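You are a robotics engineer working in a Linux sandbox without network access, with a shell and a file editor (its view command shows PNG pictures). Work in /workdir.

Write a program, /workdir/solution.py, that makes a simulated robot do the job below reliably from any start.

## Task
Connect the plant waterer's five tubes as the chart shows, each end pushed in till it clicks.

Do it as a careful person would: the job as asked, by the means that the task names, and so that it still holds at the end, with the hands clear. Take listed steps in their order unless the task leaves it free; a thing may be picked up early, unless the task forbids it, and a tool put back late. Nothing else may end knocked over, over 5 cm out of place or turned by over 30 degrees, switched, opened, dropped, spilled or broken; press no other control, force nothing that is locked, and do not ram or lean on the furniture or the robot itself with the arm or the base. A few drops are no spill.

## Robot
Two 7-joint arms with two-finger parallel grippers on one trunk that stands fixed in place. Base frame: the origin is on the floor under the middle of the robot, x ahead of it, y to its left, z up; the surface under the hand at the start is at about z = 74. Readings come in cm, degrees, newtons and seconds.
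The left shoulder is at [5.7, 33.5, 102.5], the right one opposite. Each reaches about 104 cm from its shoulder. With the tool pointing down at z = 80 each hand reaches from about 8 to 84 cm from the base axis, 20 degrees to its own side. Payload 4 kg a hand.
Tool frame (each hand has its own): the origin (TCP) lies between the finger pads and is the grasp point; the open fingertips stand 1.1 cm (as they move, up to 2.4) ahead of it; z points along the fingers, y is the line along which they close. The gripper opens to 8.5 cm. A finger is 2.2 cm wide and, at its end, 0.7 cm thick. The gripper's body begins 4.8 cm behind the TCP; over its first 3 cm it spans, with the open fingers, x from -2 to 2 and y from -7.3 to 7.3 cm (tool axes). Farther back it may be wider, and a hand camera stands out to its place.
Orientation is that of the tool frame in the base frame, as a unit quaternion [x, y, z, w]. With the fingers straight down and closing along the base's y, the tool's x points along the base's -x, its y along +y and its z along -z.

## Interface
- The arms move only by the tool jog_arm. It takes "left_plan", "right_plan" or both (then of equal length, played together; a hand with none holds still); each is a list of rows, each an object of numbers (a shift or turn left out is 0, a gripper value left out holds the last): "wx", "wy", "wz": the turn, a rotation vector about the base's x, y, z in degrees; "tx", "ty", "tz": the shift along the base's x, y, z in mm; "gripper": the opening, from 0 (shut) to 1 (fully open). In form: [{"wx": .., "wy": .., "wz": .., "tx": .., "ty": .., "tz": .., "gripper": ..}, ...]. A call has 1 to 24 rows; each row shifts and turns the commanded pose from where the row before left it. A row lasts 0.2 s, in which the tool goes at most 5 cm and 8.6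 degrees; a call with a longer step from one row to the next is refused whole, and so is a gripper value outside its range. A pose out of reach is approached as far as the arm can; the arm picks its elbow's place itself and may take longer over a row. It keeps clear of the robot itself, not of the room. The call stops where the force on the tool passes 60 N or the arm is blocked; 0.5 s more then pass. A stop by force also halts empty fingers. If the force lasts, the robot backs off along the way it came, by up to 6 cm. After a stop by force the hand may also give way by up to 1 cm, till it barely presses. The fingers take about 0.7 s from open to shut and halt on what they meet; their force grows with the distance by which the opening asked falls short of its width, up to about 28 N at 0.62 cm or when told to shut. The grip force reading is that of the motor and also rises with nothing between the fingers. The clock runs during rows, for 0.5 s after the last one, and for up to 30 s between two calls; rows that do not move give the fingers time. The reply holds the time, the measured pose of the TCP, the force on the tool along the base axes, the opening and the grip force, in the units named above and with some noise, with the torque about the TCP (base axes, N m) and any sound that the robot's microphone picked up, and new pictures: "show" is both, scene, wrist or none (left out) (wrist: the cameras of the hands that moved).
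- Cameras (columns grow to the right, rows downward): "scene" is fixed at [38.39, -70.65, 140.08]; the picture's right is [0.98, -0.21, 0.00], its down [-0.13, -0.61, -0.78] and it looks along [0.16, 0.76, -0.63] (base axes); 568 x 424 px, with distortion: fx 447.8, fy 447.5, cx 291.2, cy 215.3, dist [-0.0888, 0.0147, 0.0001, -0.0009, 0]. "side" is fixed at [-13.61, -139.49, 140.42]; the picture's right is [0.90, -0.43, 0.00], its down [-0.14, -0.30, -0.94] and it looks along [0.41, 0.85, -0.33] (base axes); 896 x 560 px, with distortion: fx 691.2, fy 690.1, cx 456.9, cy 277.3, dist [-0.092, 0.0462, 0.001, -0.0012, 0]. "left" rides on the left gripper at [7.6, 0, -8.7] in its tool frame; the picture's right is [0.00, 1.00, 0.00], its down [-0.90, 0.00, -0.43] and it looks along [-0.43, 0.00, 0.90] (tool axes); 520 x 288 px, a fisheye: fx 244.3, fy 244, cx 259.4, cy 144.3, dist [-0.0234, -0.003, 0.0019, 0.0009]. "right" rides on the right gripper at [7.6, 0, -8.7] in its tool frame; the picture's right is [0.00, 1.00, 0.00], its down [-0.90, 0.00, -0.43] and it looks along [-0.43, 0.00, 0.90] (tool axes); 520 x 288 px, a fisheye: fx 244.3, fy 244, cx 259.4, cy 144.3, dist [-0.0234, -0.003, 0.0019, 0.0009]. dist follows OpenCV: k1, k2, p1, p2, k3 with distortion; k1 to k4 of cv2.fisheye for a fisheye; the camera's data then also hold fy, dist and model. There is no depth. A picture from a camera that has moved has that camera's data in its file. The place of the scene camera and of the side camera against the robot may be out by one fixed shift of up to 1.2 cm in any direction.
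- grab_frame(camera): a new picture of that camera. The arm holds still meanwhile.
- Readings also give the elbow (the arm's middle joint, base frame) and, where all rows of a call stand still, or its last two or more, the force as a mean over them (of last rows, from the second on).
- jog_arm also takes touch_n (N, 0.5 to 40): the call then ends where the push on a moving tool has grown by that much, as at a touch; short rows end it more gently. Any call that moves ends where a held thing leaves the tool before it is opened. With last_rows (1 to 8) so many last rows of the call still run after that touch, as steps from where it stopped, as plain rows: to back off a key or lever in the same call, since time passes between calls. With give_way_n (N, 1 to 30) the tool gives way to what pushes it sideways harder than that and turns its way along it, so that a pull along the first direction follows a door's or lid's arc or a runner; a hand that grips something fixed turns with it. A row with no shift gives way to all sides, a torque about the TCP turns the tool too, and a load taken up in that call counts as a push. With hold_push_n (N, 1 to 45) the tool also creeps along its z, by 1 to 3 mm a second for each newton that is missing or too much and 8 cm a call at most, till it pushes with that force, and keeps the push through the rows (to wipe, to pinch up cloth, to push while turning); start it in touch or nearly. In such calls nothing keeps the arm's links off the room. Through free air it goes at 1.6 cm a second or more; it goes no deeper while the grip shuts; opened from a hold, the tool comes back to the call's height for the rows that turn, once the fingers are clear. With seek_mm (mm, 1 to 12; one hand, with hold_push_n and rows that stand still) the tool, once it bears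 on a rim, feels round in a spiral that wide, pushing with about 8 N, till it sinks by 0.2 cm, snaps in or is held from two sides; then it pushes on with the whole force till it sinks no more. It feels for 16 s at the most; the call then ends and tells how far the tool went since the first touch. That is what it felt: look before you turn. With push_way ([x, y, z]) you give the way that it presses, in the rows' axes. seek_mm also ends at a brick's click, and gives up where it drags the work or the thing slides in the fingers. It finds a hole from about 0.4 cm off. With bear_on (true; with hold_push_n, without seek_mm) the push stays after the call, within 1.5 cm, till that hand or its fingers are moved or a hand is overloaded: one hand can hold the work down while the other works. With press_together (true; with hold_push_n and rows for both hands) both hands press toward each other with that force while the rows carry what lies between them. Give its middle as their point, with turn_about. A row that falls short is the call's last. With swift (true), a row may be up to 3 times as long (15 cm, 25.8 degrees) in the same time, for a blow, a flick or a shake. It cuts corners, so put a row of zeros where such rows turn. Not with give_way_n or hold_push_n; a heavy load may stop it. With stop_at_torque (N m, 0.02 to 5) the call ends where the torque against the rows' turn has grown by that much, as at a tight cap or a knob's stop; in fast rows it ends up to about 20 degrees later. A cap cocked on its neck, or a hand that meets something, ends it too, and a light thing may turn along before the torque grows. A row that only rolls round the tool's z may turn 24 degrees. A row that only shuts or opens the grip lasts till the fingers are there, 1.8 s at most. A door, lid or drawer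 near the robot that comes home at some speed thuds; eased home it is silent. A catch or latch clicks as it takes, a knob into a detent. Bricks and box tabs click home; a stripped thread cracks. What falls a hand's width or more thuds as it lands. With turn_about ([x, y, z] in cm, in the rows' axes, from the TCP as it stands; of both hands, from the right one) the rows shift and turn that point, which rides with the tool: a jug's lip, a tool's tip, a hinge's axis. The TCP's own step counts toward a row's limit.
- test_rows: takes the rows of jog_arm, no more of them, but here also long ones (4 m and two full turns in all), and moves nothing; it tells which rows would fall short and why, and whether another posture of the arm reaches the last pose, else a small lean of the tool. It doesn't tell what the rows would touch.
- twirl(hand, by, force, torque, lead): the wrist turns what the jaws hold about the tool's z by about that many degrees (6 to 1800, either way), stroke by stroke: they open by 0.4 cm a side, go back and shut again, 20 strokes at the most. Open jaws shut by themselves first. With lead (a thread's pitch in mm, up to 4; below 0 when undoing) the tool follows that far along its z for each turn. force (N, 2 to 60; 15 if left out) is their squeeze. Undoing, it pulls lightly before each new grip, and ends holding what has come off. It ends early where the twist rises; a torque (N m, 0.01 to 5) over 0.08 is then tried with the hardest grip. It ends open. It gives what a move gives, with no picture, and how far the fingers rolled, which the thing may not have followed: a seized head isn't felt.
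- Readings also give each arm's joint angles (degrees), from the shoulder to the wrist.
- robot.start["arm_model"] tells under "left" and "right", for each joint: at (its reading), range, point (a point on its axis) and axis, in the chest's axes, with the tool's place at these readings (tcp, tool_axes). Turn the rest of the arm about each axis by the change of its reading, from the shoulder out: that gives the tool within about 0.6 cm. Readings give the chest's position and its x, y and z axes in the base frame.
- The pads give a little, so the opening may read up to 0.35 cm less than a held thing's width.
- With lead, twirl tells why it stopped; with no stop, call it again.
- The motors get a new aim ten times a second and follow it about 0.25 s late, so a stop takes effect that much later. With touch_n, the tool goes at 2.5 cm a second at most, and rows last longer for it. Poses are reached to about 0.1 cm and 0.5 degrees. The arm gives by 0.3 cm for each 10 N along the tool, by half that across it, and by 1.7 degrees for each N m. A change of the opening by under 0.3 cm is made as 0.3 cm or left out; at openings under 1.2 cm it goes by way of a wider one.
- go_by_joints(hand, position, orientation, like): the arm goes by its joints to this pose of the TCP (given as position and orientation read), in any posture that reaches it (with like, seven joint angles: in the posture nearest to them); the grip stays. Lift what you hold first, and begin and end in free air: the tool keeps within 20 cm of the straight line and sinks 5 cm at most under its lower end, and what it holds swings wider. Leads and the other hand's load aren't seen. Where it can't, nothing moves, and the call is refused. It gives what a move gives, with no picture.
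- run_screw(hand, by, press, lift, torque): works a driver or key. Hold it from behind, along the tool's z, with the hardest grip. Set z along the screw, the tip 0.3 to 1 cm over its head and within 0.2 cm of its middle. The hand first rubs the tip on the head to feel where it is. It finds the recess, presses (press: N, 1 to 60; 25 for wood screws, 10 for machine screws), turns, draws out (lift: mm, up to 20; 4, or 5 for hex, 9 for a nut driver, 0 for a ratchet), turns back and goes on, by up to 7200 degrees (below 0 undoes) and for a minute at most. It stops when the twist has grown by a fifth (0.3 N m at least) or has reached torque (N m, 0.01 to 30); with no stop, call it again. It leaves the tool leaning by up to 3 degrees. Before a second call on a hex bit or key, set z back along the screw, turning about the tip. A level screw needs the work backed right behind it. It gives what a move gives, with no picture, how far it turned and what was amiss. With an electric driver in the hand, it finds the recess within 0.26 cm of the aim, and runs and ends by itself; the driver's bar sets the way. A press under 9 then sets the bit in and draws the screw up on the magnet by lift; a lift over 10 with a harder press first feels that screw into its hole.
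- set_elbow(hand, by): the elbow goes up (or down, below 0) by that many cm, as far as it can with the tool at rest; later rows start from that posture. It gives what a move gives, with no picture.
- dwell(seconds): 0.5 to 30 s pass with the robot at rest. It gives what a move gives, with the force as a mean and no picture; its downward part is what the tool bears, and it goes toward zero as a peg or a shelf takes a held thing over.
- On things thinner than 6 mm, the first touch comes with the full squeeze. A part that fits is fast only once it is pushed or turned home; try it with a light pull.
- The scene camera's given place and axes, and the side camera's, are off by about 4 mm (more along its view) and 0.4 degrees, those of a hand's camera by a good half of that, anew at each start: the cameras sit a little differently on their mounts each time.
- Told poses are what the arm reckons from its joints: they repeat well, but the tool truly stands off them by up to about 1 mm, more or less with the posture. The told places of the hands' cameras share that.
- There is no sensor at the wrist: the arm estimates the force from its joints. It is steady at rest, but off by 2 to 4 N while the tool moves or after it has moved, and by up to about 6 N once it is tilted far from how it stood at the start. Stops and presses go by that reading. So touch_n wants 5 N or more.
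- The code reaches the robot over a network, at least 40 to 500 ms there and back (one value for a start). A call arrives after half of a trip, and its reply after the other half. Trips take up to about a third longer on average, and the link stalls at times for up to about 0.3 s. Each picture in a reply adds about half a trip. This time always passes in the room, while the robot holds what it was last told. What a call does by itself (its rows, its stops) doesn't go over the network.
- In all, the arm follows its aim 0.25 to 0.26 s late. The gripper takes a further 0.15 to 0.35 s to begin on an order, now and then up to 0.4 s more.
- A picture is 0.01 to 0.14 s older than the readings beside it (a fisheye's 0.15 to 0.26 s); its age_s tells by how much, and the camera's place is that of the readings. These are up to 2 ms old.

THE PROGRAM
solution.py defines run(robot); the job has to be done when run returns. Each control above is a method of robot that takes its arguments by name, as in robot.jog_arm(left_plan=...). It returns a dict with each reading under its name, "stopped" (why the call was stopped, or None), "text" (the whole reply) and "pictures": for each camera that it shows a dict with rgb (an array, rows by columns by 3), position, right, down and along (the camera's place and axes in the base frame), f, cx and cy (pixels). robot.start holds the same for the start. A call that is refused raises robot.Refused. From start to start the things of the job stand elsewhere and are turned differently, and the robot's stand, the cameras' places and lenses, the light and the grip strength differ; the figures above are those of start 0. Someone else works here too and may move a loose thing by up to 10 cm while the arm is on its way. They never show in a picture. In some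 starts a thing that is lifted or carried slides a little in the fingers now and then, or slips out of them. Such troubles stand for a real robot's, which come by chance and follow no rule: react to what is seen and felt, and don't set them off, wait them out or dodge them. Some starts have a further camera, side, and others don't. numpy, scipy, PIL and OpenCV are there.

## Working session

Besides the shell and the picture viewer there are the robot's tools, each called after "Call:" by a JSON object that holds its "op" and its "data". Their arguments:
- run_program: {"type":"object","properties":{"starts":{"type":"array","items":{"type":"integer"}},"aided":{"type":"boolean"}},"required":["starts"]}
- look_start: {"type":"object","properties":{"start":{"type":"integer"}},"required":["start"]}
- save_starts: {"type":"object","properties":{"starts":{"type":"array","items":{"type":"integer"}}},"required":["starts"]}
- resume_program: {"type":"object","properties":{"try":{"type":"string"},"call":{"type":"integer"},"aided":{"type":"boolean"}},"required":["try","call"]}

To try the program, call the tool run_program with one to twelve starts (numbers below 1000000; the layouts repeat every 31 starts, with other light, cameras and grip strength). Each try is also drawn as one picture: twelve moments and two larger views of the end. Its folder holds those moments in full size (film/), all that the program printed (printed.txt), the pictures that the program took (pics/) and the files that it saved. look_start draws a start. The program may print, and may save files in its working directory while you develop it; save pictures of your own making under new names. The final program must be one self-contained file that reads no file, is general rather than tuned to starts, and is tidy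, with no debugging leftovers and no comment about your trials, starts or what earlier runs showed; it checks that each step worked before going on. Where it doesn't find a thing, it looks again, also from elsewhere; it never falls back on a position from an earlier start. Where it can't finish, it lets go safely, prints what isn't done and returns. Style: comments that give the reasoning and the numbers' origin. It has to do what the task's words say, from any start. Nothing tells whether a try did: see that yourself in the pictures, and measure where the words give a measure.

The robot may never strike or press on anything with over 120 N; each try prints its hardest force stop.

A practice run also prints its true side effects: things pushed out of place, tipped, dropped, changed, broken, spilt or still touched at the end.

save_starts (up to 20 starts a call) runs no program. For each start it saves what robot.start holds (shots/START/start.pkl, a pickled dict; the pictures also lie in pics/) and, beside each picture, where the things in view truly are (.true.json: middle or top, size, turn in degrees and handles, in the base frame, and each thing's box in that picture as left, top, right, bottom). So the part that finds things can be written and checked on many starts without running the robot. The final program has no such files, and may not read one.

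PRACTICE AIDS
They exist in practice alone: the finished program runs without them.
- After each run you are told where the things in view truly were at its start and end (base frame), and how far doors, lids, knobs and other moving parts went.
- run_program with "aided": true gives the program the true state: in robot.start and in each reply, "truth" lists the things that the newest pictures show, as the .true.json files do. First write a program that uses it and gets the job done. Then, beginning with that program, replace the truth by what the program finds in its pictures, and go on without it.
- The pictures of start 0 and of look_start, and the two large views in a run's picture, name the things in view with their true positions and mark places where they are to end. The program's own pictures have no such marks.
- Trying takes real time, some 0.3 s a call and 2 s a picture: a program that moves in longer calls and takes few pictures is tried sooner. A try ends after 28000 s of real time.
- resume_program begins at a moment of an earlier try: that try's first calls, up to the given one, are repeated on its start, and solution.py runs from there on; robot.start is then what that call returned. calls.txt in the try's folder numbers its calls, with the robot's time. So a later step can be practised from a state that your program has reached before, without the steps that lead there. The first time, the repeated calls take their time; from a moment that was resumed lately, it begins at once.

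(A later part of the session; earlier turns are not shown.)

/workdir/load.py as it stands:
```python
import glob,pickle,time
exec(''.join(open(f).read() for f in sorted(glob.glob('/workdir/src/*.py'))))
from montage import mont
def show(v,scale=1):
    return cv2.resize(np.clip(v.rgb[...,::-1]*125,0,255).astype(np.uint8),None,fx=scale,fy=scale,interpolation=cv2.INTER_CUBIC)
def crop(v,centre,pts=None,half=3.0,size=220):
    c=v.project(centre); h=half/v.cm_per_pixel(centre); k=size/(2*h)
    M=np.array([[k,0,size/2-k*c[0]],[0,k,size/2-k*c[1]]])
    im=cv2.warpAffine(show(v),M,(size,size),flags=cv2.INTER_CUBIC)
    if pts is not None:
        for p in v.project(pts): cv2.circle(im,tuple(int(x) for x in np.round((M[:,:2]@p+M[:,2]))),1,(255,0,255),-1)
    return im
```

```bash
cd /workdir && sed -n 1,420p src/d_task.py
```

```text
# ---------------------------------------------------------------------------- the job

# The chart: each tube's port on the pump, the part and port at its far end, and the hand that
# serves the pump. The other hand comes from its own side, so the inner ports go first.
CHART = {"red": ("1", "trough", "ROCKET", "right"), "yellow": ("2", "trough", "PARSLEY", "right"),
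         "green": ("4", "trough", "OREGANO", "left"), "blue": ("3", "trough", "CHARD", "left"),
         "black": ("IN", "tank", "TANK", "right")}

LYING = TABLE + BARREL_R        # height of a plug on the table
ABOVE = 101.0                   # a TCP this high clears the finished tubes, which arch up to 97
LEVEL = np.array([heading(a) for a in range(0, 360, 10)])
PICK_OPENING = 2.8              # 0.7 cm to either side of a barrel, and still narrow among tubes
# Where the fingers may come down, in cm along a plug, and their opening. With another plug close
# beside it, they come down narrowly where there is room and then slide up to the barrel.
ENTRIES = [(0.0, PICK_OPENING)] + [(along, 1.9) for along in (0.0, 1.2, -1.2, 2.4, -2.4, 3.6, -3.6)]
TETHERED = 92.0                 # no higher goes a TCP with a tube that is fast in the light pump
RELEASE = 2.2                   # frees a seated plug without reaching the plants 2 cm from it
# For pushing, the fingers cross the barrel at this angle: the tube then passes the hand's body,
# and the pads bear on a line long enough to keep the plug from tipping.
SLANT = 35.0
# The barrel's middle in that grip. It is 1.1 cm over the port when seated, and the pads' lowest
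# corner is then 0.4 cm clear of the port.
HOLD = np.array([0.25, 0.0, 2.1])
# A port's funnel catches a spigot 0.25 cm off. These shifts (cm back toward the hand's camera,
# and sideways) are tried in turn; the camera's line of sight is the least certain direction.
# They centre on 0.12 back, as the plug creeps that far ahead when the slanting hand presses.
SHIFTS = ((0.12, 0), (0.4, 0), (-0.15, 0), (0.12, 0.25), (0.12, -0.25), (0.65, 0), (-0.4, 0))
# Points on the outside of a hand at PICK_OPENING, in the tool's frame: the corners of fingers,
# links and body (z, half sizes along x and y), and the camera.
HAND = np.array([[x * wide, y * long, z] for z, wide, long in
                 ((0, 1.1, 2.3), (-2.2, 1.4, 4.6), (-4.3, 1.9, 5.6), (-6.4, 2, 6.6), (-9, 2, 6.6), (-9, 3.8, 3))
                 for x in (1, -1) for y in (1, -1)] + [[9.5, y, -7.5] for y in (2.5, -2.5)])


def shifted(pose, offset):
    """The pose moved along its own axes."""
    return pose[0] + pose[1] @ offset, pose[1]


def raised(pose, height):
    return np.r_[pose[0][:2], height], pose[1]


def slant_pose(plug, out, slant=SLANT, hold=HOLD):
    """The hand on a plug, coming from the side out, with its fingers slanting toward the spigot."""
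    out = unit(out - out @ plug.axis * plug.axis)
    cos, sin = np.cos(np.radians(slant)), np.sin(np.radians(slant))
    x, z = sin * plug.axis + cos * out, cos * plug.axis - sin * out
    axes = np.column_stack([x, np.cross(z, x), z])
    return plug.place - axes @ hold, axes


def grasps(plug):
    """The ways to pick up a plug, as (slant, pose). Square across it is best. Leaning back over
    the tube keeps the hand's wide links off tall things beside the plug."""
    if plug.axis[2] < -0.7:         # it hangs or stands on its spigot
        return [(SLANT, slant_pose(plug, heading(a))) for a in range(90, 271, 30)]
    # The shut fingertips are at z = 2.37 and stay 0.2 cm or more over what the plug lies on.
    place, axes = slant_pose(plug, Z, 90, np.array([0, 0, 2.0]))
    found = [(90, (place, axes * [-1, -1, 1]))]
    for slant, ahead in ((55, 0.4), (45, 0.45), (35, 0.3)):
        cos, sin = np.cos(np.radians(slant)), np.sin(np.radians(slant))
        hold = [-1.1, 0, 2.37] + 0.5 * np.array([cos, 0, -sin]) + ahead * np.array([sin, 0, cos])
        found.append((slant, slant_pose(plug, Z, slant, hold)))
    return found


def footprint(pose, opening, plug):
    """Where the fingers stand low enough to meet a barrel that lies beside this plug."""
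    finger = grid([-1.1, opening / 2 + 0.15, 0], [1.1, opening / 2 + 0.7, 2.37], (0.44, 0.27, 0.59)).reshape(-1, 3)
    points = pose[0] + np.r_[finger, finger * [1, -1, 1]] @ pose[1].T
    return points[points[:, 2] < plug.place[2] + 0.8] * [1, 1, 0] + plug.place[2] * Z


def slant_of(held):
    """The angle from the fingers to a held plug's spigot; above 0 toward the camera."""
    return float(np.degrees(np.arctan2(held.axis[0], held.axis[2])))


class Job(Rig):
    """A tube is lifted by one plug, so that the other hangs spigot down. The free hand takes that
    one in the grip for pushing; then the first plug is let hang and taken likewise. Both hands
    carry the plugs to their ports and push them home, the pump's first.

    What comes next always follows from what the hands hold, so the job goes on after a mishap.
    """

    def __init__(self, robot):
        super().__init__(robot)
        self.parts = make_parts()
        self.todo = list(CHART)
        self.seated = {}            # by colour: the place of its plug in the pump
        self.tried = []             # grasps begun, as (place, slant, entry), so as not to repeat a bad one
        self.ghosts = []            # places where a closer look showed no plug to pick up
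        self.misses = 0             # mishaps since the last step that worked
        self.choose(self.todo[0])

    def choose(self, colour):
        self.colour = colour
        self.near = self.left if CHART[colour][3] == "left" else self.right
        self.far = self.other(self.near)

    def home(self, arm):
        """The azimuth from which a hand takes a hanging plug. At right angles to each other the
        hands stay apart, and each is turned as it will be at its port."""
        return 180 - 5 * arm.side if arm is self.near else 92 * arm.side

    def holders(self):
        return [arm for arm in (self.near, self.far) if arm.held]

    def check_grips(self):
        """A barrel reads 1.35 to 1.41 cm between the pads."""
        for arm in self.holders():
            if not 1.2 < arm.opening < 1.6:
                arm.held = None
                raise Mishap(f"the {arm.name} hand has no hold of the plug")

    def let_go(self, arm, opening):
        self.grip(arm, opening)
        arm.held = None

    def park(self, arm):
        self.travel(arm, (np.array([42, 27 * arm.side, 114.0]), tool_axes(self.home(arm), 20)), FULL_OPENING)

    # ------------------------------------------------------------------------ finding

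    def survey(self):
        """Finds each camera's place on its hand, and the pump, the trough and the tank."""
        shots = {arm: [] for arm in self.arms}
        for x, tilt in ((38, 0), (45, 22)):
            for arm in self.arms:
                self.travel(arm, (np.array([x, 16 * arm.side, 109.0]), tool_axes(180, tilt)), FULL_OPENING)
                shots[arm].append((self.bare_look(arm), arm.pose))
                arm.grey = shots[arm][0][0].grey
        views = []
        for arm in self.arms:
            arm.mount, share = find_mount(*zip(*shots[arm]))
            dbg('mount', arm.mount, share)
            for view, (place, axes) in shots[arm]:
                view.eye += axes @ arm.mount
                for corners in finger_bodies(FULL_OPENING):
                    view.hide(place + corners @ axes.T)
                views.append(view)
        for x, y in ((50, 14), (36, 20), (56, 22)):
            if self.find_parts(views):
                return
            for arm in self.arms:
                self.travel(arm, (np.array([x, y * arm.side, 112.0]), tool_axes(180, 12)))
                views.append(self.look(arm))
        raise Mishap("the pump, the trough or the tank isn't in sight")

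    def find_parts(self, views):
        """The pump stands within reach of both hands, and the others within a tube's length of it."""
        pump = self.parts["pump"]
        for name, low, high in (("pump", (25, -25), (65, 25)), ("trough", (4, -20), (26, 12)), ("tank", (0, 8), (28, 38))):
            part, origin = self.parts[name], np.zeros(2) if name == "pump" else pump.place[:2]
            score, part.place, part.yaw = part.match(views, origin + low, origin + high)
            dbg(name, score, part.place, part.yaw)
            if score < 0.55:
                return False
        return True

    def recheck(self, part, view):
        """Follows a part that has been moved: it then matches clearly better somewhere else."""
        spot = part.place[:2]
        there = part.match([view], spot - 1.2, spot + 1.2, part.yaw + np.array([-3, 0, 3]))[0]
        score, place, yaw = part.match([view], spot - 12, spot + 12)
        dbg('recheck', there, score, place - part.place, yaw - part.yaw)
        if score > max(there + 0.08, 0.45):
            part.place, part.yaw = place, yaw

    def settle(self, views, colour, plug):
        """Fits a plug; the table gives the height of one that lies on it better than the pictures."""
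        fitted = refine_plug(views, colour, plug)
        if fitted.place[2] < LYING + 0.3:
            fitted = refine_plug(views, colour, Plug([*fitted.place[:2], LYING], fitted.axis), (0.6, 0.6, 0.03))
        return fitted

    def loose_plugs(self, views, colour, places, axes):
        """Over 0.8 of a plug's outline meets an edge, and under 0.7 for a tube's bend or a shadow."""
        plugs = [self.settle(views, colour, plug) for plug in find_plugs(views, colour, places, axes, 4)
                 if plug.score > 0.55 and max(tail_score(view, colour, plug) for view in views) > 0.55]
        barred = self.ghosts + ([self.seated[colour]] if colour in self.seated else [])
        return [plug for plug in plugs if plug.score > 0.72 and all(dist(plug.place, spot) > 2 for spot in barred)]

    def next_tube(self):
        """Looks over the table for the next tube, and gives one of its plugs. A tube that lies
        on others goes before them."""
        first = self.right if self.todo[0] in ("red", "yellow") else self.left
        colours = [self.colour] if self.colour in self.seated and self.colour in self.todo else self.todo
        pump, views = self.parts["pump"].place * [1, 1, 0], {first: [], self.other(first): []}

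        def room(arm, top, step):
            return grid(pump + [-NEAR_EDGE, 22 * arm.side - 24, LYING], pump + [22, 22 * arm.side + 24, top], step)

        # From 42 cm up, and leaning a little, a camera sees whole tubes up to the table's edge.
        axes = tool_axes(180, -10)
        for x, y in ((-10, 22), (-3, 13)):
            for arm in views:
                self.park(self.other(arm))
                self.travel(arm, (pump + [x, y * arm.side, TABLE + 42] - axes @ CAMERA, axes), FULL_OPENING)
                views[arm].append(view := self.look(arm))
                self.recheck(self.parts["pump"], view)
                places = room(arm, LYING, 0.15).reshape(-1, 3)
                found = {c: plugs[0] for c in colours if (plugs := self.loose_plugs([view], c, places, LEVEL))}
                under = {c: lies_under(view, c, [o for o in found if o != c], places - 0.3 * Z) for c in found}
                dbg('found', {c: (found[c].place[:2], round(found[c].score, 2), round(under[c], 2)) for c in found})
                if found:
                    self.choose(min(found, key=lambda c: max(under[c], 0.45)))
                    return found[self.colour]
        # None lies flat on the table, so each hand's two pictures are searched in depth.
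        for arm in views:
            for colour in colours:
                for plug in self.loose_plugs(views[arm], colour, room(arm, 88, 0.3), directions(-Z, 125, 15)):
                    self.choose(colour)
                    return plug
        self.ghosts = []
        raise Mishap("no loose plug is in sight")

    # ------------------------------------------------------------------------ taking

    def best_grasp(self, arm, views, plugs):
        """The plug, pose and entry that leave the hand most room. In the costs, 1 is about as bad
        as a finger on a tube, or as one corner of the hand in some thing."""
        options = []
        for plug in plugs:
            crowds = [crowding(view, plug.place) for view in views]
            # Where a tube crosses itself, the spigot of its lower strand is raised; lifting that
            # one would hook the other.
            own = 2 * max(0.9 - plug.score, 0) + 8 * np.clip(plug.axis[2], 0, 0.15)
            for slant, (place, axes) in grasps(plug):
                lean = angle_between(-Z, axes[:, 2])
                # A tube that is fast in the pump can't hang, so its grip has to do for the push.
                if lean > 50 or self.colour in self.seated and slant > 45:
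                    continue
                places = place + np.outer([along for along, _ in ENTRIES], plug.axis * [1, 1, 0])
                hands = places[:, None] + HAND @ axes.T
                bumps = (np.min([clutter(view, hands, self.parts) for view in views], axis=0)
                         + sum(ramp(part.gap(hands), 1.3, -1.3) for part in self.parts.values())).sum(1)
                for entry, start, bump in zip(ENTRIES, places, np.maximum(bumps, bumps[0])):
                    spots = footprint((start, axes), entry[1], plug)
                    crowd = np.mean([view.at(image, spots) for view, image in zip(views, crowds)], axis=0).max()
                    again = sum((s == slant) + (e == entry) for spot, s, e in self.tried if dist(spot, plug.place) < 1.5)
                    cost = own + 0.02 * lean + bump + 5 * crowd ** 3 + 0.2 * abs(entry[0]) + again
                    options.append((cost + 0.3 * (entry != ENTRIES[0]), plug, slant, (place, axes), entry))
        options.sort(key=lambda option: option[0])
        dbg('grasps', [(o[1].place[:2].round(), o[2], o[4], round(float(o[0]), 1)) for o in options[:5]])
        for _, plug, slant, pose, entry in options[:12]:
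            if arm.reaches(shifted(pose, [0, 0, -7])):
                self.tried.append((plug.place, slant, entry))
                return plug, pose, entry
        return None

    def pick_up(self, seen):
        tethered = self.colour in self.seated
        arm = self.far if tethered else self.left if seen.place[1] > self.parts["pump"].place[1] else self.right
        self.park(self.other(arm))
        views = []
        for side in (5, -5):
            over = raised((seen.place, tool_axes(azimuth_of(-seen.axis))), ABOVE)
            self.travel(arm, shifted(over, [0, side, 0]), PICK_OPENING)
            views.append(self.look(arm))
        axes = directions(Z, 180, 11)
        axes = axes[abs(np.arcsin(axes[:, 2]) - np.arcsin(seen.axis[2])) < 0.5]
        places = grid(np.maximum(seen.place - [7, 7, 1.5], [0, -99, LYING - 0.4]), seen.place + [7, 7, 1.6], 0.2)
        grasp = self.best_grasp(arm, views, self.loose_plugs(views, self.colour, places, axes))
        if not grasp:
            self.ghosts.append(seen.place)
            raise Mishap("no plug lies there within reach")
        plug, (place, axes), (along, opening) = grasp
        held = Plug((plug.place - place) @ axes, plug.axis @ axes)

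        # A last look from near by tells that the plug is still there, and places it better.
        near = shifted((place + along * plug.axis * [1, 1, 0], axes), [0, 0, -7])
        self.travel(arm, raised(near, ABOVE), opening)
        self.feel(arm, near)
        views.append(self.look(arm))
        if not shows(views[-1], self.colour, plug):
            raise Mishap("the plug is no longer there")
        closer = self.settle(views, self.colour, plug)
        dbg('near', along, opening, plug.place, closer.place, closer.axis, closer.score, 'true', true_near(self.colour, plug.place))
        place = place + closer.place - plug.place
        self.feel(arm, (place + along * closer.axis * [1, 1, 0], axes), 1.0)
        if along:
            self.feel(arm, (place, axes), 1.0)
        self.grip(arm, 0)
        arm.held, arm.ready = held, tethered
        dbg('picked', state(arm), held.place, true_held(self.colour, arm))
        self.check_grips()
        if tethered:
            self.move({arm: raised(arm.pose, max(TETHERED, arm.place[2] + 2))}, 2)
        else:
            self.draw_out(arm)
        self.check_grips()

    def draw_out(self, arm):
        """Takes the tube up. Tubes that lie on it slide off toward its loop, so it is first drawn
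        away from the table's edge, and from the things that stand 30 cm or more beside the pump."""
        self.move({arm: raised(arm.pose, arm.place[2] + 8)}, 2)
        ahead, aside = (arm.place - self.parts["pump"].place)[:2] * [1, arm.side]
        way = np.array([np.clip((-2 if aside > 17 else -8) - ahead, 0, 8), -arm.side * np.clip(aside - 20, 0, 8), 0])
        for place in arm.place + np.outer([1, 0.5], way):
            if min(part.gap(place + HAND @ arm.axes.T).min() for part in self.parts.values()) > 2:
                self.feel(arm, (place, arm.axes), must_arrive=False)
                break
        self.move({arm: raised(arm.pose, ABOVE + 2)}, 2)
        # High enough for the free plug to pass over the parts, and out of the other hand's way.
        spin = lean_and_spin(arm.axes)[1]
        self.travel(arm, (np.array([46, 21 * arm.side, 119.0]), tool_axes(spin, 10, 100 * arm.side)))

    def hanging_pose(self, holder):
        """The holder's pose, the point around which the free plug then hangs, and the way from
        there back toward the holder.

        The offsets are those of the 31 cm tube under its own weight, as seen in pictures. The
        stations leave the free plug 5 cm over the finished tubes and both arms well within reach.
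        """
        taker, slant = self.other(holder), slant_of(holder.held)
        if slant < 0:
            back = self.home(taker) - 90 * holder.side
            below = np.array([50, 0, 102.5]) if taker is self.far else np.array([52, 4 * holder.side, 102.5])
            return (below + 9.2 * heading(back) + 18.8 * Z, tool_axes(back + 180, 30, back)), below, back
        back = self.home(holder) + 10 * np.sign(wrap(self.home(taker) - self.home(holder)))
        below = np.array([47, -2 * taker.side, 102.5]) - 4.4 * heading(self.home(taker))
        return (below + 7.6 * heading(back) + 15 * Z, tool_axes(back, slant - SLANT - 3)), below, back

    def hanging_plug(self, views, places, axes):
        for plug in find_plugs(views, self.colour, places, axes):
            plug = refine_plug(views, self.colour, plug)
            dbg('fit', plug.score)
            if plug.score > 0.65:
                return plug
        raise Mishap("the hanging plug isn't in sight")

    def take_hanging(self, arm):
        """The free hand takes the hanging plug in the grip for pushing."""
        holder, out, views = self.other(arm), heading(self.home(arm)), []
        pose, below, back = self.hanging_pose(holder)
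        if dist(pose[0], holder.place) > 1:
            self.travel(holder, pose)
        self.check_grips()
        afar = below + 10.8 * out + 10 * Z, tool_axes(self.home(arm), SLANT)
        self.travel(arm, shifted(afar, [0, 4, 0]), FULL_OPENING)
        self.wait(2.0)              # the plug stops swinging
        views.append(self.look(arm))
        self.move({arm: shifted(afar, [0, -4, 0])})
        views.append(self.look(arm))
        dbg('viewed', state(*self.arms), true_held(self.colour, holder))
        self.check_grips()
        wider = 1.6 if self.misses else 1.0
        box = wider * (4.5 + 3 * abs(out))
        plug = self.hanging_plug(views, grid(below - box, below + box, 0.22),
                                 directions(0.32 * heading(back) - Z, 25 * wider, 8))
        dbg('hanging', below, plug.place, plug.axis, plug.score, 'true', true_near(self.colour, plug.place))

        # It may still creep, so two pictures from near by count alone, with a last one from
        # between the fingers.
        views = []
        for side in (-3.8, 3.8):
            self.feel(arm, shifted(slant_pose(plug, out), [0, side, -6.5]))
            views.append(self.look(arm))
        plug = self.hanging_plug(views, grid(plug.place - 1.5, plug.place + 1.5, 0.15), directions(plug.axis, 12, 5))
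        dbg('close', plug.place, plug.axis, plug.score, 'true', true_near(self.colour, plug.place) - plug.place)
        self.move({arm: shifted(slant_pose(plug, out), [0, 0, -5])}, opening={arm: 4.0})
        self.move({arm: slant_pose(plug, out)}, 1.5)
        views.append(self.look(arm))
        if not shows(views[-1], self.colour, plug):
            raise Mishap("the hanging plug isn't between the fingers")
        held = arm.to_tool(refine_plug(views, self.colour, plug))
        self.grip(arm, 0)
        arm.held, arm.ready = Plug(held.place * [1, 0, 1], held.axis * [1, 0, 1]), True     # the pads centre it
        dbg('took', state(arm), arm.held.place, 'true', true_held(self.colour, arm))
        self.check_grips()

    def let_hang(self, arm):
        """Lets this hand's plug hang from the other hand, from close by so that it swings little."""
        holder, out = self.other(arm), heading(self.home(arm))
        pose, below, _ = self.hanging_pose(holder)
        self.move({holder: pose, arm: (below + 11.5 * out + 5 * Z, arm.axes)}, 2)
        dbg('swap', state(*self.arms), true_held(self.colour, holder))
        self.check_grips()
        self.let_go(arm, FULL_OPENING)
        self.move({arm: (below + 16 * out + 12 * Z + (8 * arm.side * Y if arm is self.near else 0), arm.axes)})

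    def lay_down(self, arm):
        """Puts the held plug on the table beside the pump. A loose tube then runs away from the
        table's edge, and one that is fast in the pump arches back from a plug that points ahead."""
        tethered, pump = self.colour in self.seated, self.parts["pump"].place * [1, 1, 0]
        spot = pump + [2 if tethered else -8, 19 * arm.side, 0]
        axes = tool_axes(180 * ((slant_of(arm.held) > 0) != tethered))
        self.travel(arm, (spot + (TETHERED if tethered else 119) * Z, axes))
        self.feel(arm, (spot + (LYING + 3) * Z, axes), must_arrive=False)
        self.let_go(arm, PICK_OPENING)

    # ------------------------------------------------------------------------ plugging in

    def target(self, arm):
        inlet, part, outlet, _ = CHART[self.colour]
        return (self.parts["pump"], inlet) if arm is self.near else (self.parts[part], outlet)

    def port(self, arm):
        part, name = self.target(arm)
        return part.port(name)

    def approach(self, arm):
        """The azimuth toward which a hand leans at its port. At the trough it is 22 degrees off
        the row, which keeps the far finger off the plant behind the port."""
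        part = self.target(arm)[0]
        if arm is self.near:
            return 180 + part.yaw
        return part.yaw + 112 * arm.side if part is self.parts["trough"] else 95 * arm.side

    def over_port(self, arm, height, back=0.0, side=0.0):
        """The pose that holds the plug upright with its spigot so high over the port."""
        azimuth = self.approach(arm)
        axes = tool_axes(azimuth, slant_of(arm.held))
        tip = self.port(arm) + height * Z + back * heading(azimuth) + side * heading(azimuth + 90)
        return tip - axes @ arm.held.tip, axes
```

```bash
cd /workdir && sed -n 420,600p src/d_task.py; echo ------; cat dev.py; echo -----; cat mk.sh pr.sh calls.py; grep -n "def push" -A75 tmp/sol_017.py | sed -n 1,130p
```

```text
        return tip - axes @ arm.held.tip, axes

    def find_ports(self, arms):
        """Carries the plugs toward their ports, and finds these and the plugs in pictures on the way."""
        def high():
            return {arm: self.over_port(arm, 100 - self.port(arm)[2], 2.5) for arm in arms}

        # Nearly upright, or else from where it is parked, the pump's hand sees the parts whole,
        # which tells one port from the next.
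        both, poses = len(arms) == 2, high()
        if both:
            self.move({**poses, self.near: (poses[self.near][0] + 3 * Z, tool_axes(self.approach(self.near), 15))}, 2)
            self.check_grips()
        view = self.look(self.near)
        for arm in arms:
            self.recheck(self.target(arm)[0], view)
        dbg('over', state(*self.arms), *[true_held(self.colour, a) for a in self.arms])
        if both:
            self.move(high(), 2)
        shots = {arm: [] for arm in arms}
        for height, side in ((10 if both else 5.5, 0), (4.5, 3.5), (4.5, -3.5)):
            self.move({arm: self.over_port(arm, height, 2.5, side) for arm in arms}, 2, may_unwind=not both)
            self.check_grips()
            for arm in arms:
                shots[arm].append((self.look(arm), arm.to_room(arm.held)))
        for arm in arms:
            views, plugs = zip(*shots[arm])
            place, share = find_port(views, self.port(arm), 1.5)
            slide = slide_of(views, self.colour, plugs)
            dbg('port', self.port(arm), place, share, 'slide', slide)
            if share < 0.45:
                raise Mishap("a port isn't where it should be")
            part = self.target(arm)[0]
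            part.place = part.place + (place - self.port(arm)) * [1, 1, 0]
            if abs(slide) > 0.22:   # less is within the measure's scatter
                arm.held = Plug(arm.held.place + slide * arm.held.axis, arm.held.axis)
            if both and not -0.3 < slide < 0.6:
                arm.ready = False
                raise Mishap(f"the plug has slid in the {arm.name} hand")

    def push(self, arm, free_rows, lean):
        """One push, which ends at 22 N and then eases off; a plug clicks at some 16 N. Gives how
        deep the spigot then is in the port.

        Pressed straight down, the arm's give also pushes away from the shoulder, with 0.38 of the
        force. The rows in touch lean inward by as much, or the plug would be cocked.
        """
        inward = unit((arm.points[1] - arm.place) * [1, 1, 0])
        step = 1.6 * (0.38 * inward + lean * heading(self.approach(arm)) - Z)
        rows = [{"tz": -1.5}] * free_rows + [dict(zip(("tx", "ty", "tz"), map(float, step)))] * 20
        self.jog({arm: rows}, touch_n=22)
        return self.port(arm)[2] - arm.to_room(arm.held).tip[2]

    def push_home(self, arm):
        """Pushes till the plug clicks. One that bears on the rim is lifted a little and shifted;
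        one that jams in the mouth is rocked back and forth."""
        clicks = self.clicks
        for back, side in SHIFTS:
            if (back, side) != SHIFTS[0]:
                self.move({arm: raised(arm.pose, self.over_port(arm, 0.35)[0][2])}, 0.5, must_arrive=False)
                self.move({arm: self.over_port(arm, 0.35, back, side)}, 0.5, must_arrive=False)
            for free_rows, lean in ((4, 0), (0, 0.5), (0, -0.5)):
                depth = self.push(arm, free_rows, lean)
                dbg('pushed', arm.name, (back, side, lean), arm.to_room(arm.held).tip - self.port(arm), arm.force, arm.opening, self.clicks - clicks, true_held(self.colour, arm))
                if self.clicks > clicks:
                    return
                self.check_grips()
                if depth < 0.3:
                    break
        arm.ready = self.colour in self.seated      # if it can, it takes the plug anew
        raise Mishap("the plug didn't click")

    def plug_in(self):
        arms = self.holders()
        self.find_ports(arms)
        for height, back, speed in ((4.0, 2.5, 2), (3.5, 0, 2), (0.35, SHIFTS[0][0], 1)):
            self.move({arm: self.over_port(arm, height, back) for arm in arms}, speed)
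        dbg('hover', state(*self.arms), *[true_held(self.colour, a) for a in self.arms])
        self.check_grips()
        for arm in arms:
            self.push_home(arm)
            self.let_go(arm, RELEASE)
            self.seated.setdefault(self.colour, self.port(arm) + 1.1 * Z)
        self.todo.remove(self.colour)
        dbg('DONE', self.colour)
        self.withdraw()

    # ------------------------------------------------------------------------ the whole

    def withdraw(self):
        """Takes the hands up and apart. An empty one first backs out the way it came."""
        empty = [arm for arm in self.arms if not arm.held]
        for arm in empty:
            if arm.opening < RELEASE - 0.3:
                self.grip(arm, PICK_OPENING)
        if backing := [arm for arm in empty if arm.place[2] < ABOVE or arm.opening < 8 and self.other(arm).held]:
            self.move({arm: shifted(arm.pose, [0, 0, -6]) for arm in backing}, 1.5, must_arrive=False)
        goals = {}
        for arm in self.arms:
            height = TETHERED if arm.held and self.colour in self.seated else ABOVE + 3
            if arm.place[2] < height:
                lean, spin = lean_and_spin(arm.axes)
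                goals[arm] = raised((arm.place, tool_axes(spin, min(np.degrees(np.linalg.norm(lean)), 25))), height)
        if goals:
            self.move(goals, 3, must_arrive=False)
        if len(empty) == 2:
            self.move({arm: (np.array([44, 25 * arm.side, 112.0]), tool_axes(lean_and_spin(arm.axes)[1]))
                       for arm in self.arms}, may_unwind=True, must_arrive=False)
        elif empty and self.colour in self.seated:
            self.park(empty[0])

    def step(self):
        holders = self.holders()
        if not holders:
            self.pick_up(self.next_tube())
        elif self.misses >= 3 or self.colour not in self.todo:      # begin this tube anew
            self.let_hang(holders[0]) if len(holders) == 2 else self.lay_down(holders[0])
            self.withdraw()
            if self.holders():
                return
        elif len(holders) == 1 and self.colour not in self.seated:
            self.take_hanging(self.other(holders[0]))
        elif not all(arm.ready for arm in holders):
            self.let_hang(next(arm for arm in holders if not arm.ready))
        else:
            self.plug_in()
        self.misses = 0

    def connect_all(self):
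        """Gives the colours of the tubes that it couldn't connect."""
        mishaps, left_out, shaken = dict.fromkeys(CHART, 0), [], False
        while (self.todo or self.holders()) and sum(mishaps.values()) < 40:
            try:
                if shaken:
                    shaken = False
                    self.withdraw()
                self.step()
            except (Mishap, self.robot.Refused) as mishap:
                colour = self.colour if self.colour in self.todo or not self.todo else self.todo[0]
                print(f"{colour} tube: {mishap}")
                dbg('MISHAP', mishap, state(*self.arms))
                shaken, self.misses = True, self.misses + 1
                mishaps[colour] += 1
                if mishaps[colour] >= 10 and colour in self.todo:
                    self.todo.remove(colour)
                    left_out.append(colour)
        return left_out + self.todo


def run(robot):
    job = Job(robot)
    try:
        job.survey()
    except Mishap as mishap:
        print(f"Not done, no tube is connected: {mishap}.")
        return
    left_out = job.connect_all()
    for arm in job.holders():
        job.let_go(arm, PICK_OPENING)
    if left_out:
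        job.withdraw()
        print("Not done, these tubes aren't connected:", ", ".join(left_out))
    else:
        print("All five tubes are connected; each end clicked.")
------


import pickle, time as _time, traceback
class Spy:
    def __init__(s, robot):
        s._r=robot; s.start=robot.start; s.Refused=robot.Refused; s.log=[('start',{},robot.start)]; s.truth=robot.start.get('truth',[]); s.t=0; s.seen={}; s.watch(robot.start)
    def __getattr__(s,n):
        f=getattr(s._r,n)
        def g(**k):
            r=f(**k); s.log.append((n,k,r)); s.truth=r.get('truth',s.truth); s.t=r.get('time_s',s.t)
            snd=[l for l in r['text'].split('\n') if not l.startswith(('left_','right_','chest','time_s','taken','stopped')) and 'joints allow' not in l]
            if n!='test_rows' and (r.get('stopped') or snd): print(f'   [{len(s.log)-1} {s.t}]',n,'stopped:',r.get('stopped'),'|',snd)
            s.watch(r)
            return r
        return g
    def watch(s,r):
        hands=[np.array(r[a+'_position']) for a in('left','right') if a+'_position' in r]
        for t in r.get('truth',[]):
            if 'connector' in t['name'] or 'centre' not in t: continue
            c=np.array(t['centre']); old=s.seen.setdefault(t['name'],[])
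            if 'tube' in t['name'] and (c[2]>75.2 or old and old[0][2]>75.2): s.seen[t['name']]=[c]; continue
            if not old and 'tube' not in t['name']: print(f'   [{len(s.log)-1} {s.t}] NEW',t['name'],c)
            if old and min(dist(c,o) for o in old)>1.2:
                print(f'   [{len(s.log)-1} {s.t}] MOVED',t['name'],old[0],'->',c,'hands',*hands); old.clear()
            if not old or min(dist(c,o) for o in old)>1.2: old.append(c)
    def ends(s,col): return [t for t in s.truth if t['name']==col+' tube connector']
    def save(s): pickle.dump(s.log,open('log.pkl','wb'))
np.set_printoptions(precision=2,suppress=True,linewidth=220)
SPY=None
def dbg(*a):
    print(f'[{len(SPY.log)-1} {SPY.t:.0f}s]',*[round(x,2) if isinstance(x,float) else x for x in a])
def true_near(col,p):
    E=SPY.ends(col)
    return np.array(min((e['centre'] for e in E),key=lambda c:dist(c,p))) if E else np.full(3,np.nan)
def true_held(col,arm): return (true_near(col,arm.place)-arm.place)@arm.axes
def state(*arms): return ' | '.join(f'{a.name[0]} {a.place} F{a.force} w{a.opening} q{a.joints.round().astype(int)}' for a in arms)
_run=run
def run(robot):
    global SPY
    SPY=spy=Spy(robot); t0=_time.time()
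    try: _run(spy)
    except Exception: print(traceback.format_exc())
    finally: spy.save(); print('.'+' '*2950); print('real',round(_time.time()-t0),'sim',spy.t,'calls',len(spy.log)-1)
-----
#!/bin/bash
cat src/*.py dev.py "$@" > solution.py; python3 -m py_compile solution.py
#!/bin/bash
# pr.sh RUN [grep pattern]
grep -v '^ *$' runs/$1/printed.txt | grep -E "${2:-.}" | cut -c1-${W:-250}
import sys,pickle,numpy as np
np.set_printoptions(precision=1,suppress=True,linewidth=200)
log=pickle.load(open(f'runs/{sys.argv[1]}/log.pkl','rb'))
for i in range(int(sys.argv[2]),min(int(sys.argv[3])+1,len(log))):
    n,k,r=log[i]
    if n=='grab_frame': continue
    who=[a for a in('left','right') if a+'_plan' in k or k.get('hand')==a]
    ex=[l for l in r['text'].split('\n') if not l.startswith(('left_','right_','chest','time_s')) and 'joints allow' not in l]
    print(i,r['time_s'],n[:5],*[f"{a[0]} n{len(k.get(a+'_plan',[]))} {np.array(r[a+'_position'])} q{np.round(r[a+'_joint angles']).astype(int)} F{np.array(r[a+'_contact_force'])}" for a in who],ex or '')
1201:    def push_home(self, arm):
1202-        """Pushes till the plug clicks, which takes some 16 N. The call ends at 22 N and then eases
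1203-        off. A plug that bears on the rim or jams aslant is lifted a little and shifted."""
1204-        clicks = self.clicks
1205-        for back, side in SHIFTS:
1206-            height = min(arm.to_room(arm.held).tip[2] - self.port(arm)[2] + 0.25, 0.3)
1207-            if back or side:
1208-                self.move({arm: self.over_port(arm, height, back, side)}, 0.5, must_arrive=False)
1209-            if self.clicks == clicks:
1210-                self.jog({arm: [{"tz": -2.0}] * 14}, touch_n=22)
1211-            dbg('pushed', arm.name, (back, side), arm.to_room(arm.held).tip - self.port(arm), arm.force, arm.opening, self.clicks - clicks, true_held(self.colour, arm))
1212-            if self.clicks > clicks:
1213-                return
1214-            self.check_grips()
1215-        arm.ready = self.colour in self.seated      # if it can, it takes the plug anew
1216-        raise Mishap("the plug didn't click")
1217-
1218-    def plug_in(self):
1219-        arms = self.holders()
1220-        self.find_ports(arms)
1221-        for height, back, speed in ((4.0, 2.5, 2), (3.5, 0, 2), (0.4, 0, 1)):
1222-            self.move({arm: self.over_port(arm, height, back) for arm in arms}, speed)
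1223-        dbg('hover', state(*self.arms), *[true_held(self.colour, a) for a in self.arms])
1224-        self.check_grips()
1225-        for arm in arms:
1226-            self.push_home(arm)
1227-            self.let_go(arm, RELEASE)
1228-            self.seated.setdefault(self.colour, Plug(self.port(arm) + 1.1 * Z, -Z))
1229-        self.todo.remove(self.colour)
1230-        dbg('DONE', self.colour)
1231-        self.withdraw()
1232-
1233-    # ------------------------------------------------------------------------ the whole
1234-
1235-    def withdraw(self):
1236-        """Takes the hands up and apart. An empty one first backs out the way it came."""
1237-        empty = [arm for arm in self.arms if not arm.held]
1238-        for arm in empty:
1239-            if arm.opening < RELEASE - 0.3:
1240-                self.grip(arm, PICK_OPENING)
1241-        if backing := [arm for arm in empty if arm.place[2] < ABOVE or arm.opening < 8 and self.other(arm).held]:
1242-            self.move({arm: shifted(arm.pose, [0, 0, -6]) for arm in backing}, 1.5, must_arrive=False)
1243-        goals = {}
1244-        for arm in self.arms:
1245-            height = 94 if arm.held and self.colour in self.seated else ABOVE + 3
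1246-            if arm.place[2] < height:
1247-                lean, spin = lean_and_spin(arm.axes)
1248-                goals[arm] = raised((arm.place, tool_axes(spin, min(np.degrees(np.linalg.norm(lean)), 25))), height)
1249-        if goals:
1250-            self.move(goals, 3, must_arrive=False)
1251-        if len(empty) == 2:
1252-            self.move({arm: (np.array([44, 25 * arm.side, 112.0]), tool_axes(lean_and_spin(arm.axes)[1]))
1253-                       for arm in self.arms}, may_unwind=True, must_arrive=False)
1254-        elif empty and self.colour in self.seated:
1255-            self.park(empty[0])
1256-
1257-    def step(self):
1258-        holders = self.holders()
1259-        if not holders:
1260-            self.pick_up(self.next_tube())
1261-        elif self.misses >= 3 or self.colour not in self.todo:      # begin this tube anew
1262-            self.let_hang(holders[0]) if len(holders) == 2 else self.lay_down(holders[0])
1263-            self.withdraw()
1264-            if self.holders():
1265-                return
1266-        elif len(holders) == 1 and self.colour not in self.seated:
1267-            self.take_hanging(self.other(holders[0]))
1268-        elif not all(arm.ready for arm in holders):
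1269-            self.let_hang(next(arm for arm in holders if not arm.ready))
1270-        else:
1271-            self.plug_in()
1272-        self.misses = 0
1273-
1274-    def connect_all(self):
1275-        """Gives the colours of the tubes that it couldn't connect."""
1276-        mishaps, left_out, shaken = dict.fromkeys(CHART, 0), [], False
```

```bash
cd /workdir && ls runs | tail -30; cat t28.py t49.py
```

```text
017_start121
017_start94
017_start96
017_start97
017_start98
018_start96
019_start96
020_start101
020_start97
021_start101
021_start97
022_start96
023_start103
023_start112
023_start118
023_start17
023_start18
023_start20
023_start21
023_start22
024_start100
024_start101
024_start103
024_start107
024_start112
024_start118
024_start18
024_start21
024_start96
024_start98
# per-view fits of a hanging plug against the truth
from load import *
import re,sys
np.set_printoptions(precision=2,suppress=True,linewidth=200)
def views_of(run):
    log=pickle.load(open(f'runs/{run}/log.pkl','rb')); txt=open(f'runs/{run}/printed.txt').read()
    M=[np.array(m.split(),float) for m in re.findall(r'mount \[(.*?)\]',txt)]; mount=dict(zip(('left','right'),M))
    last=log[0][2]; grey={}; out={}
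    for i,(n,k,r) in enumerate(log):
        if 'left_position' in r: last=r
        if n=='grab_frame':
            a=k['camera']; A=Rotation.from_quat(last[a+'_orientation']).as_matrix(); p=np.array(last[a+'_position'])
            if a not in grey: grey[a]=View(r['pictures'][a]).grey
            def make(r=r,a=a,A=A,p=p,w=last[a+'_width']):
                v=View(r['pictures'][a],grey[a],A@mount[a])
                for c in finger_bodies(w): v.hide(p+c@A.T)
                v.pose=(p,A); v.truth=r.get('truth',[]); v.hand=a; v.opening=w
                return v
            out[i]=make
    return log,txt,out
if __name__=='__main__':
    log,txt,V=views_of(sys.argv[1]); col=sys.argv[2]; ims=[]
    for i in eval(sys.argv[3]):
        if i not in V: continue
        v=V[i](); t=min((t for t in v.truth if t['name']==col+' tube connector'),key=lambda t:t['centre'][2]); c=np.array(t['centre'])
        ax=eval(sys.argv[4]); ray=unit(c-v.eye); F=np.column_stack([ray,unit(np.cross(ray,Z)),np.cross(ray,unit(np.cross(ray,Z)))])
        p=refine_plug([v],col,Plug(c,ax),(0.02,1,1),0.1,F)
        print(i,c,t['tilt'],'off',(p.place-c)@F,p.score,'dist',dist(c,v.eye),'ray',ray)
        ims.append(crop(v,c,plug_outline(v,c,unit(ax))[0]))
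    mont(ims,5,'tmp/a.png',['']*len(ims),1)
# whole pictures with the true plugs marked: RUN:call:colour
from t28 import *
ims=[];L=[];C={}
for a in sys.argv[1:]:
    run,j,col=a.split(':'); j=int(j)
    if run not in C: C[run]=views_of(run)
    log,txt,V=C[run]
    i=[i for i in sorted(V) if i<=j][-1]; v=V[i](); im=show(v)
    T=[t for t in v.truth if t['name']==col+' tube connector']
    print(a,[(t['centre'],t['tilt']) for t in T])
    for t in T: cv2.circle(im,tuple(int(x) for x in v.project(t['centre'])),16,(255,0,255),1)
    ims.append(im); L.append(f'{run[4:]} {i}')
mont(ims,2 if len(ims)<7 else 3,'tmp/a.png',L,1)
```

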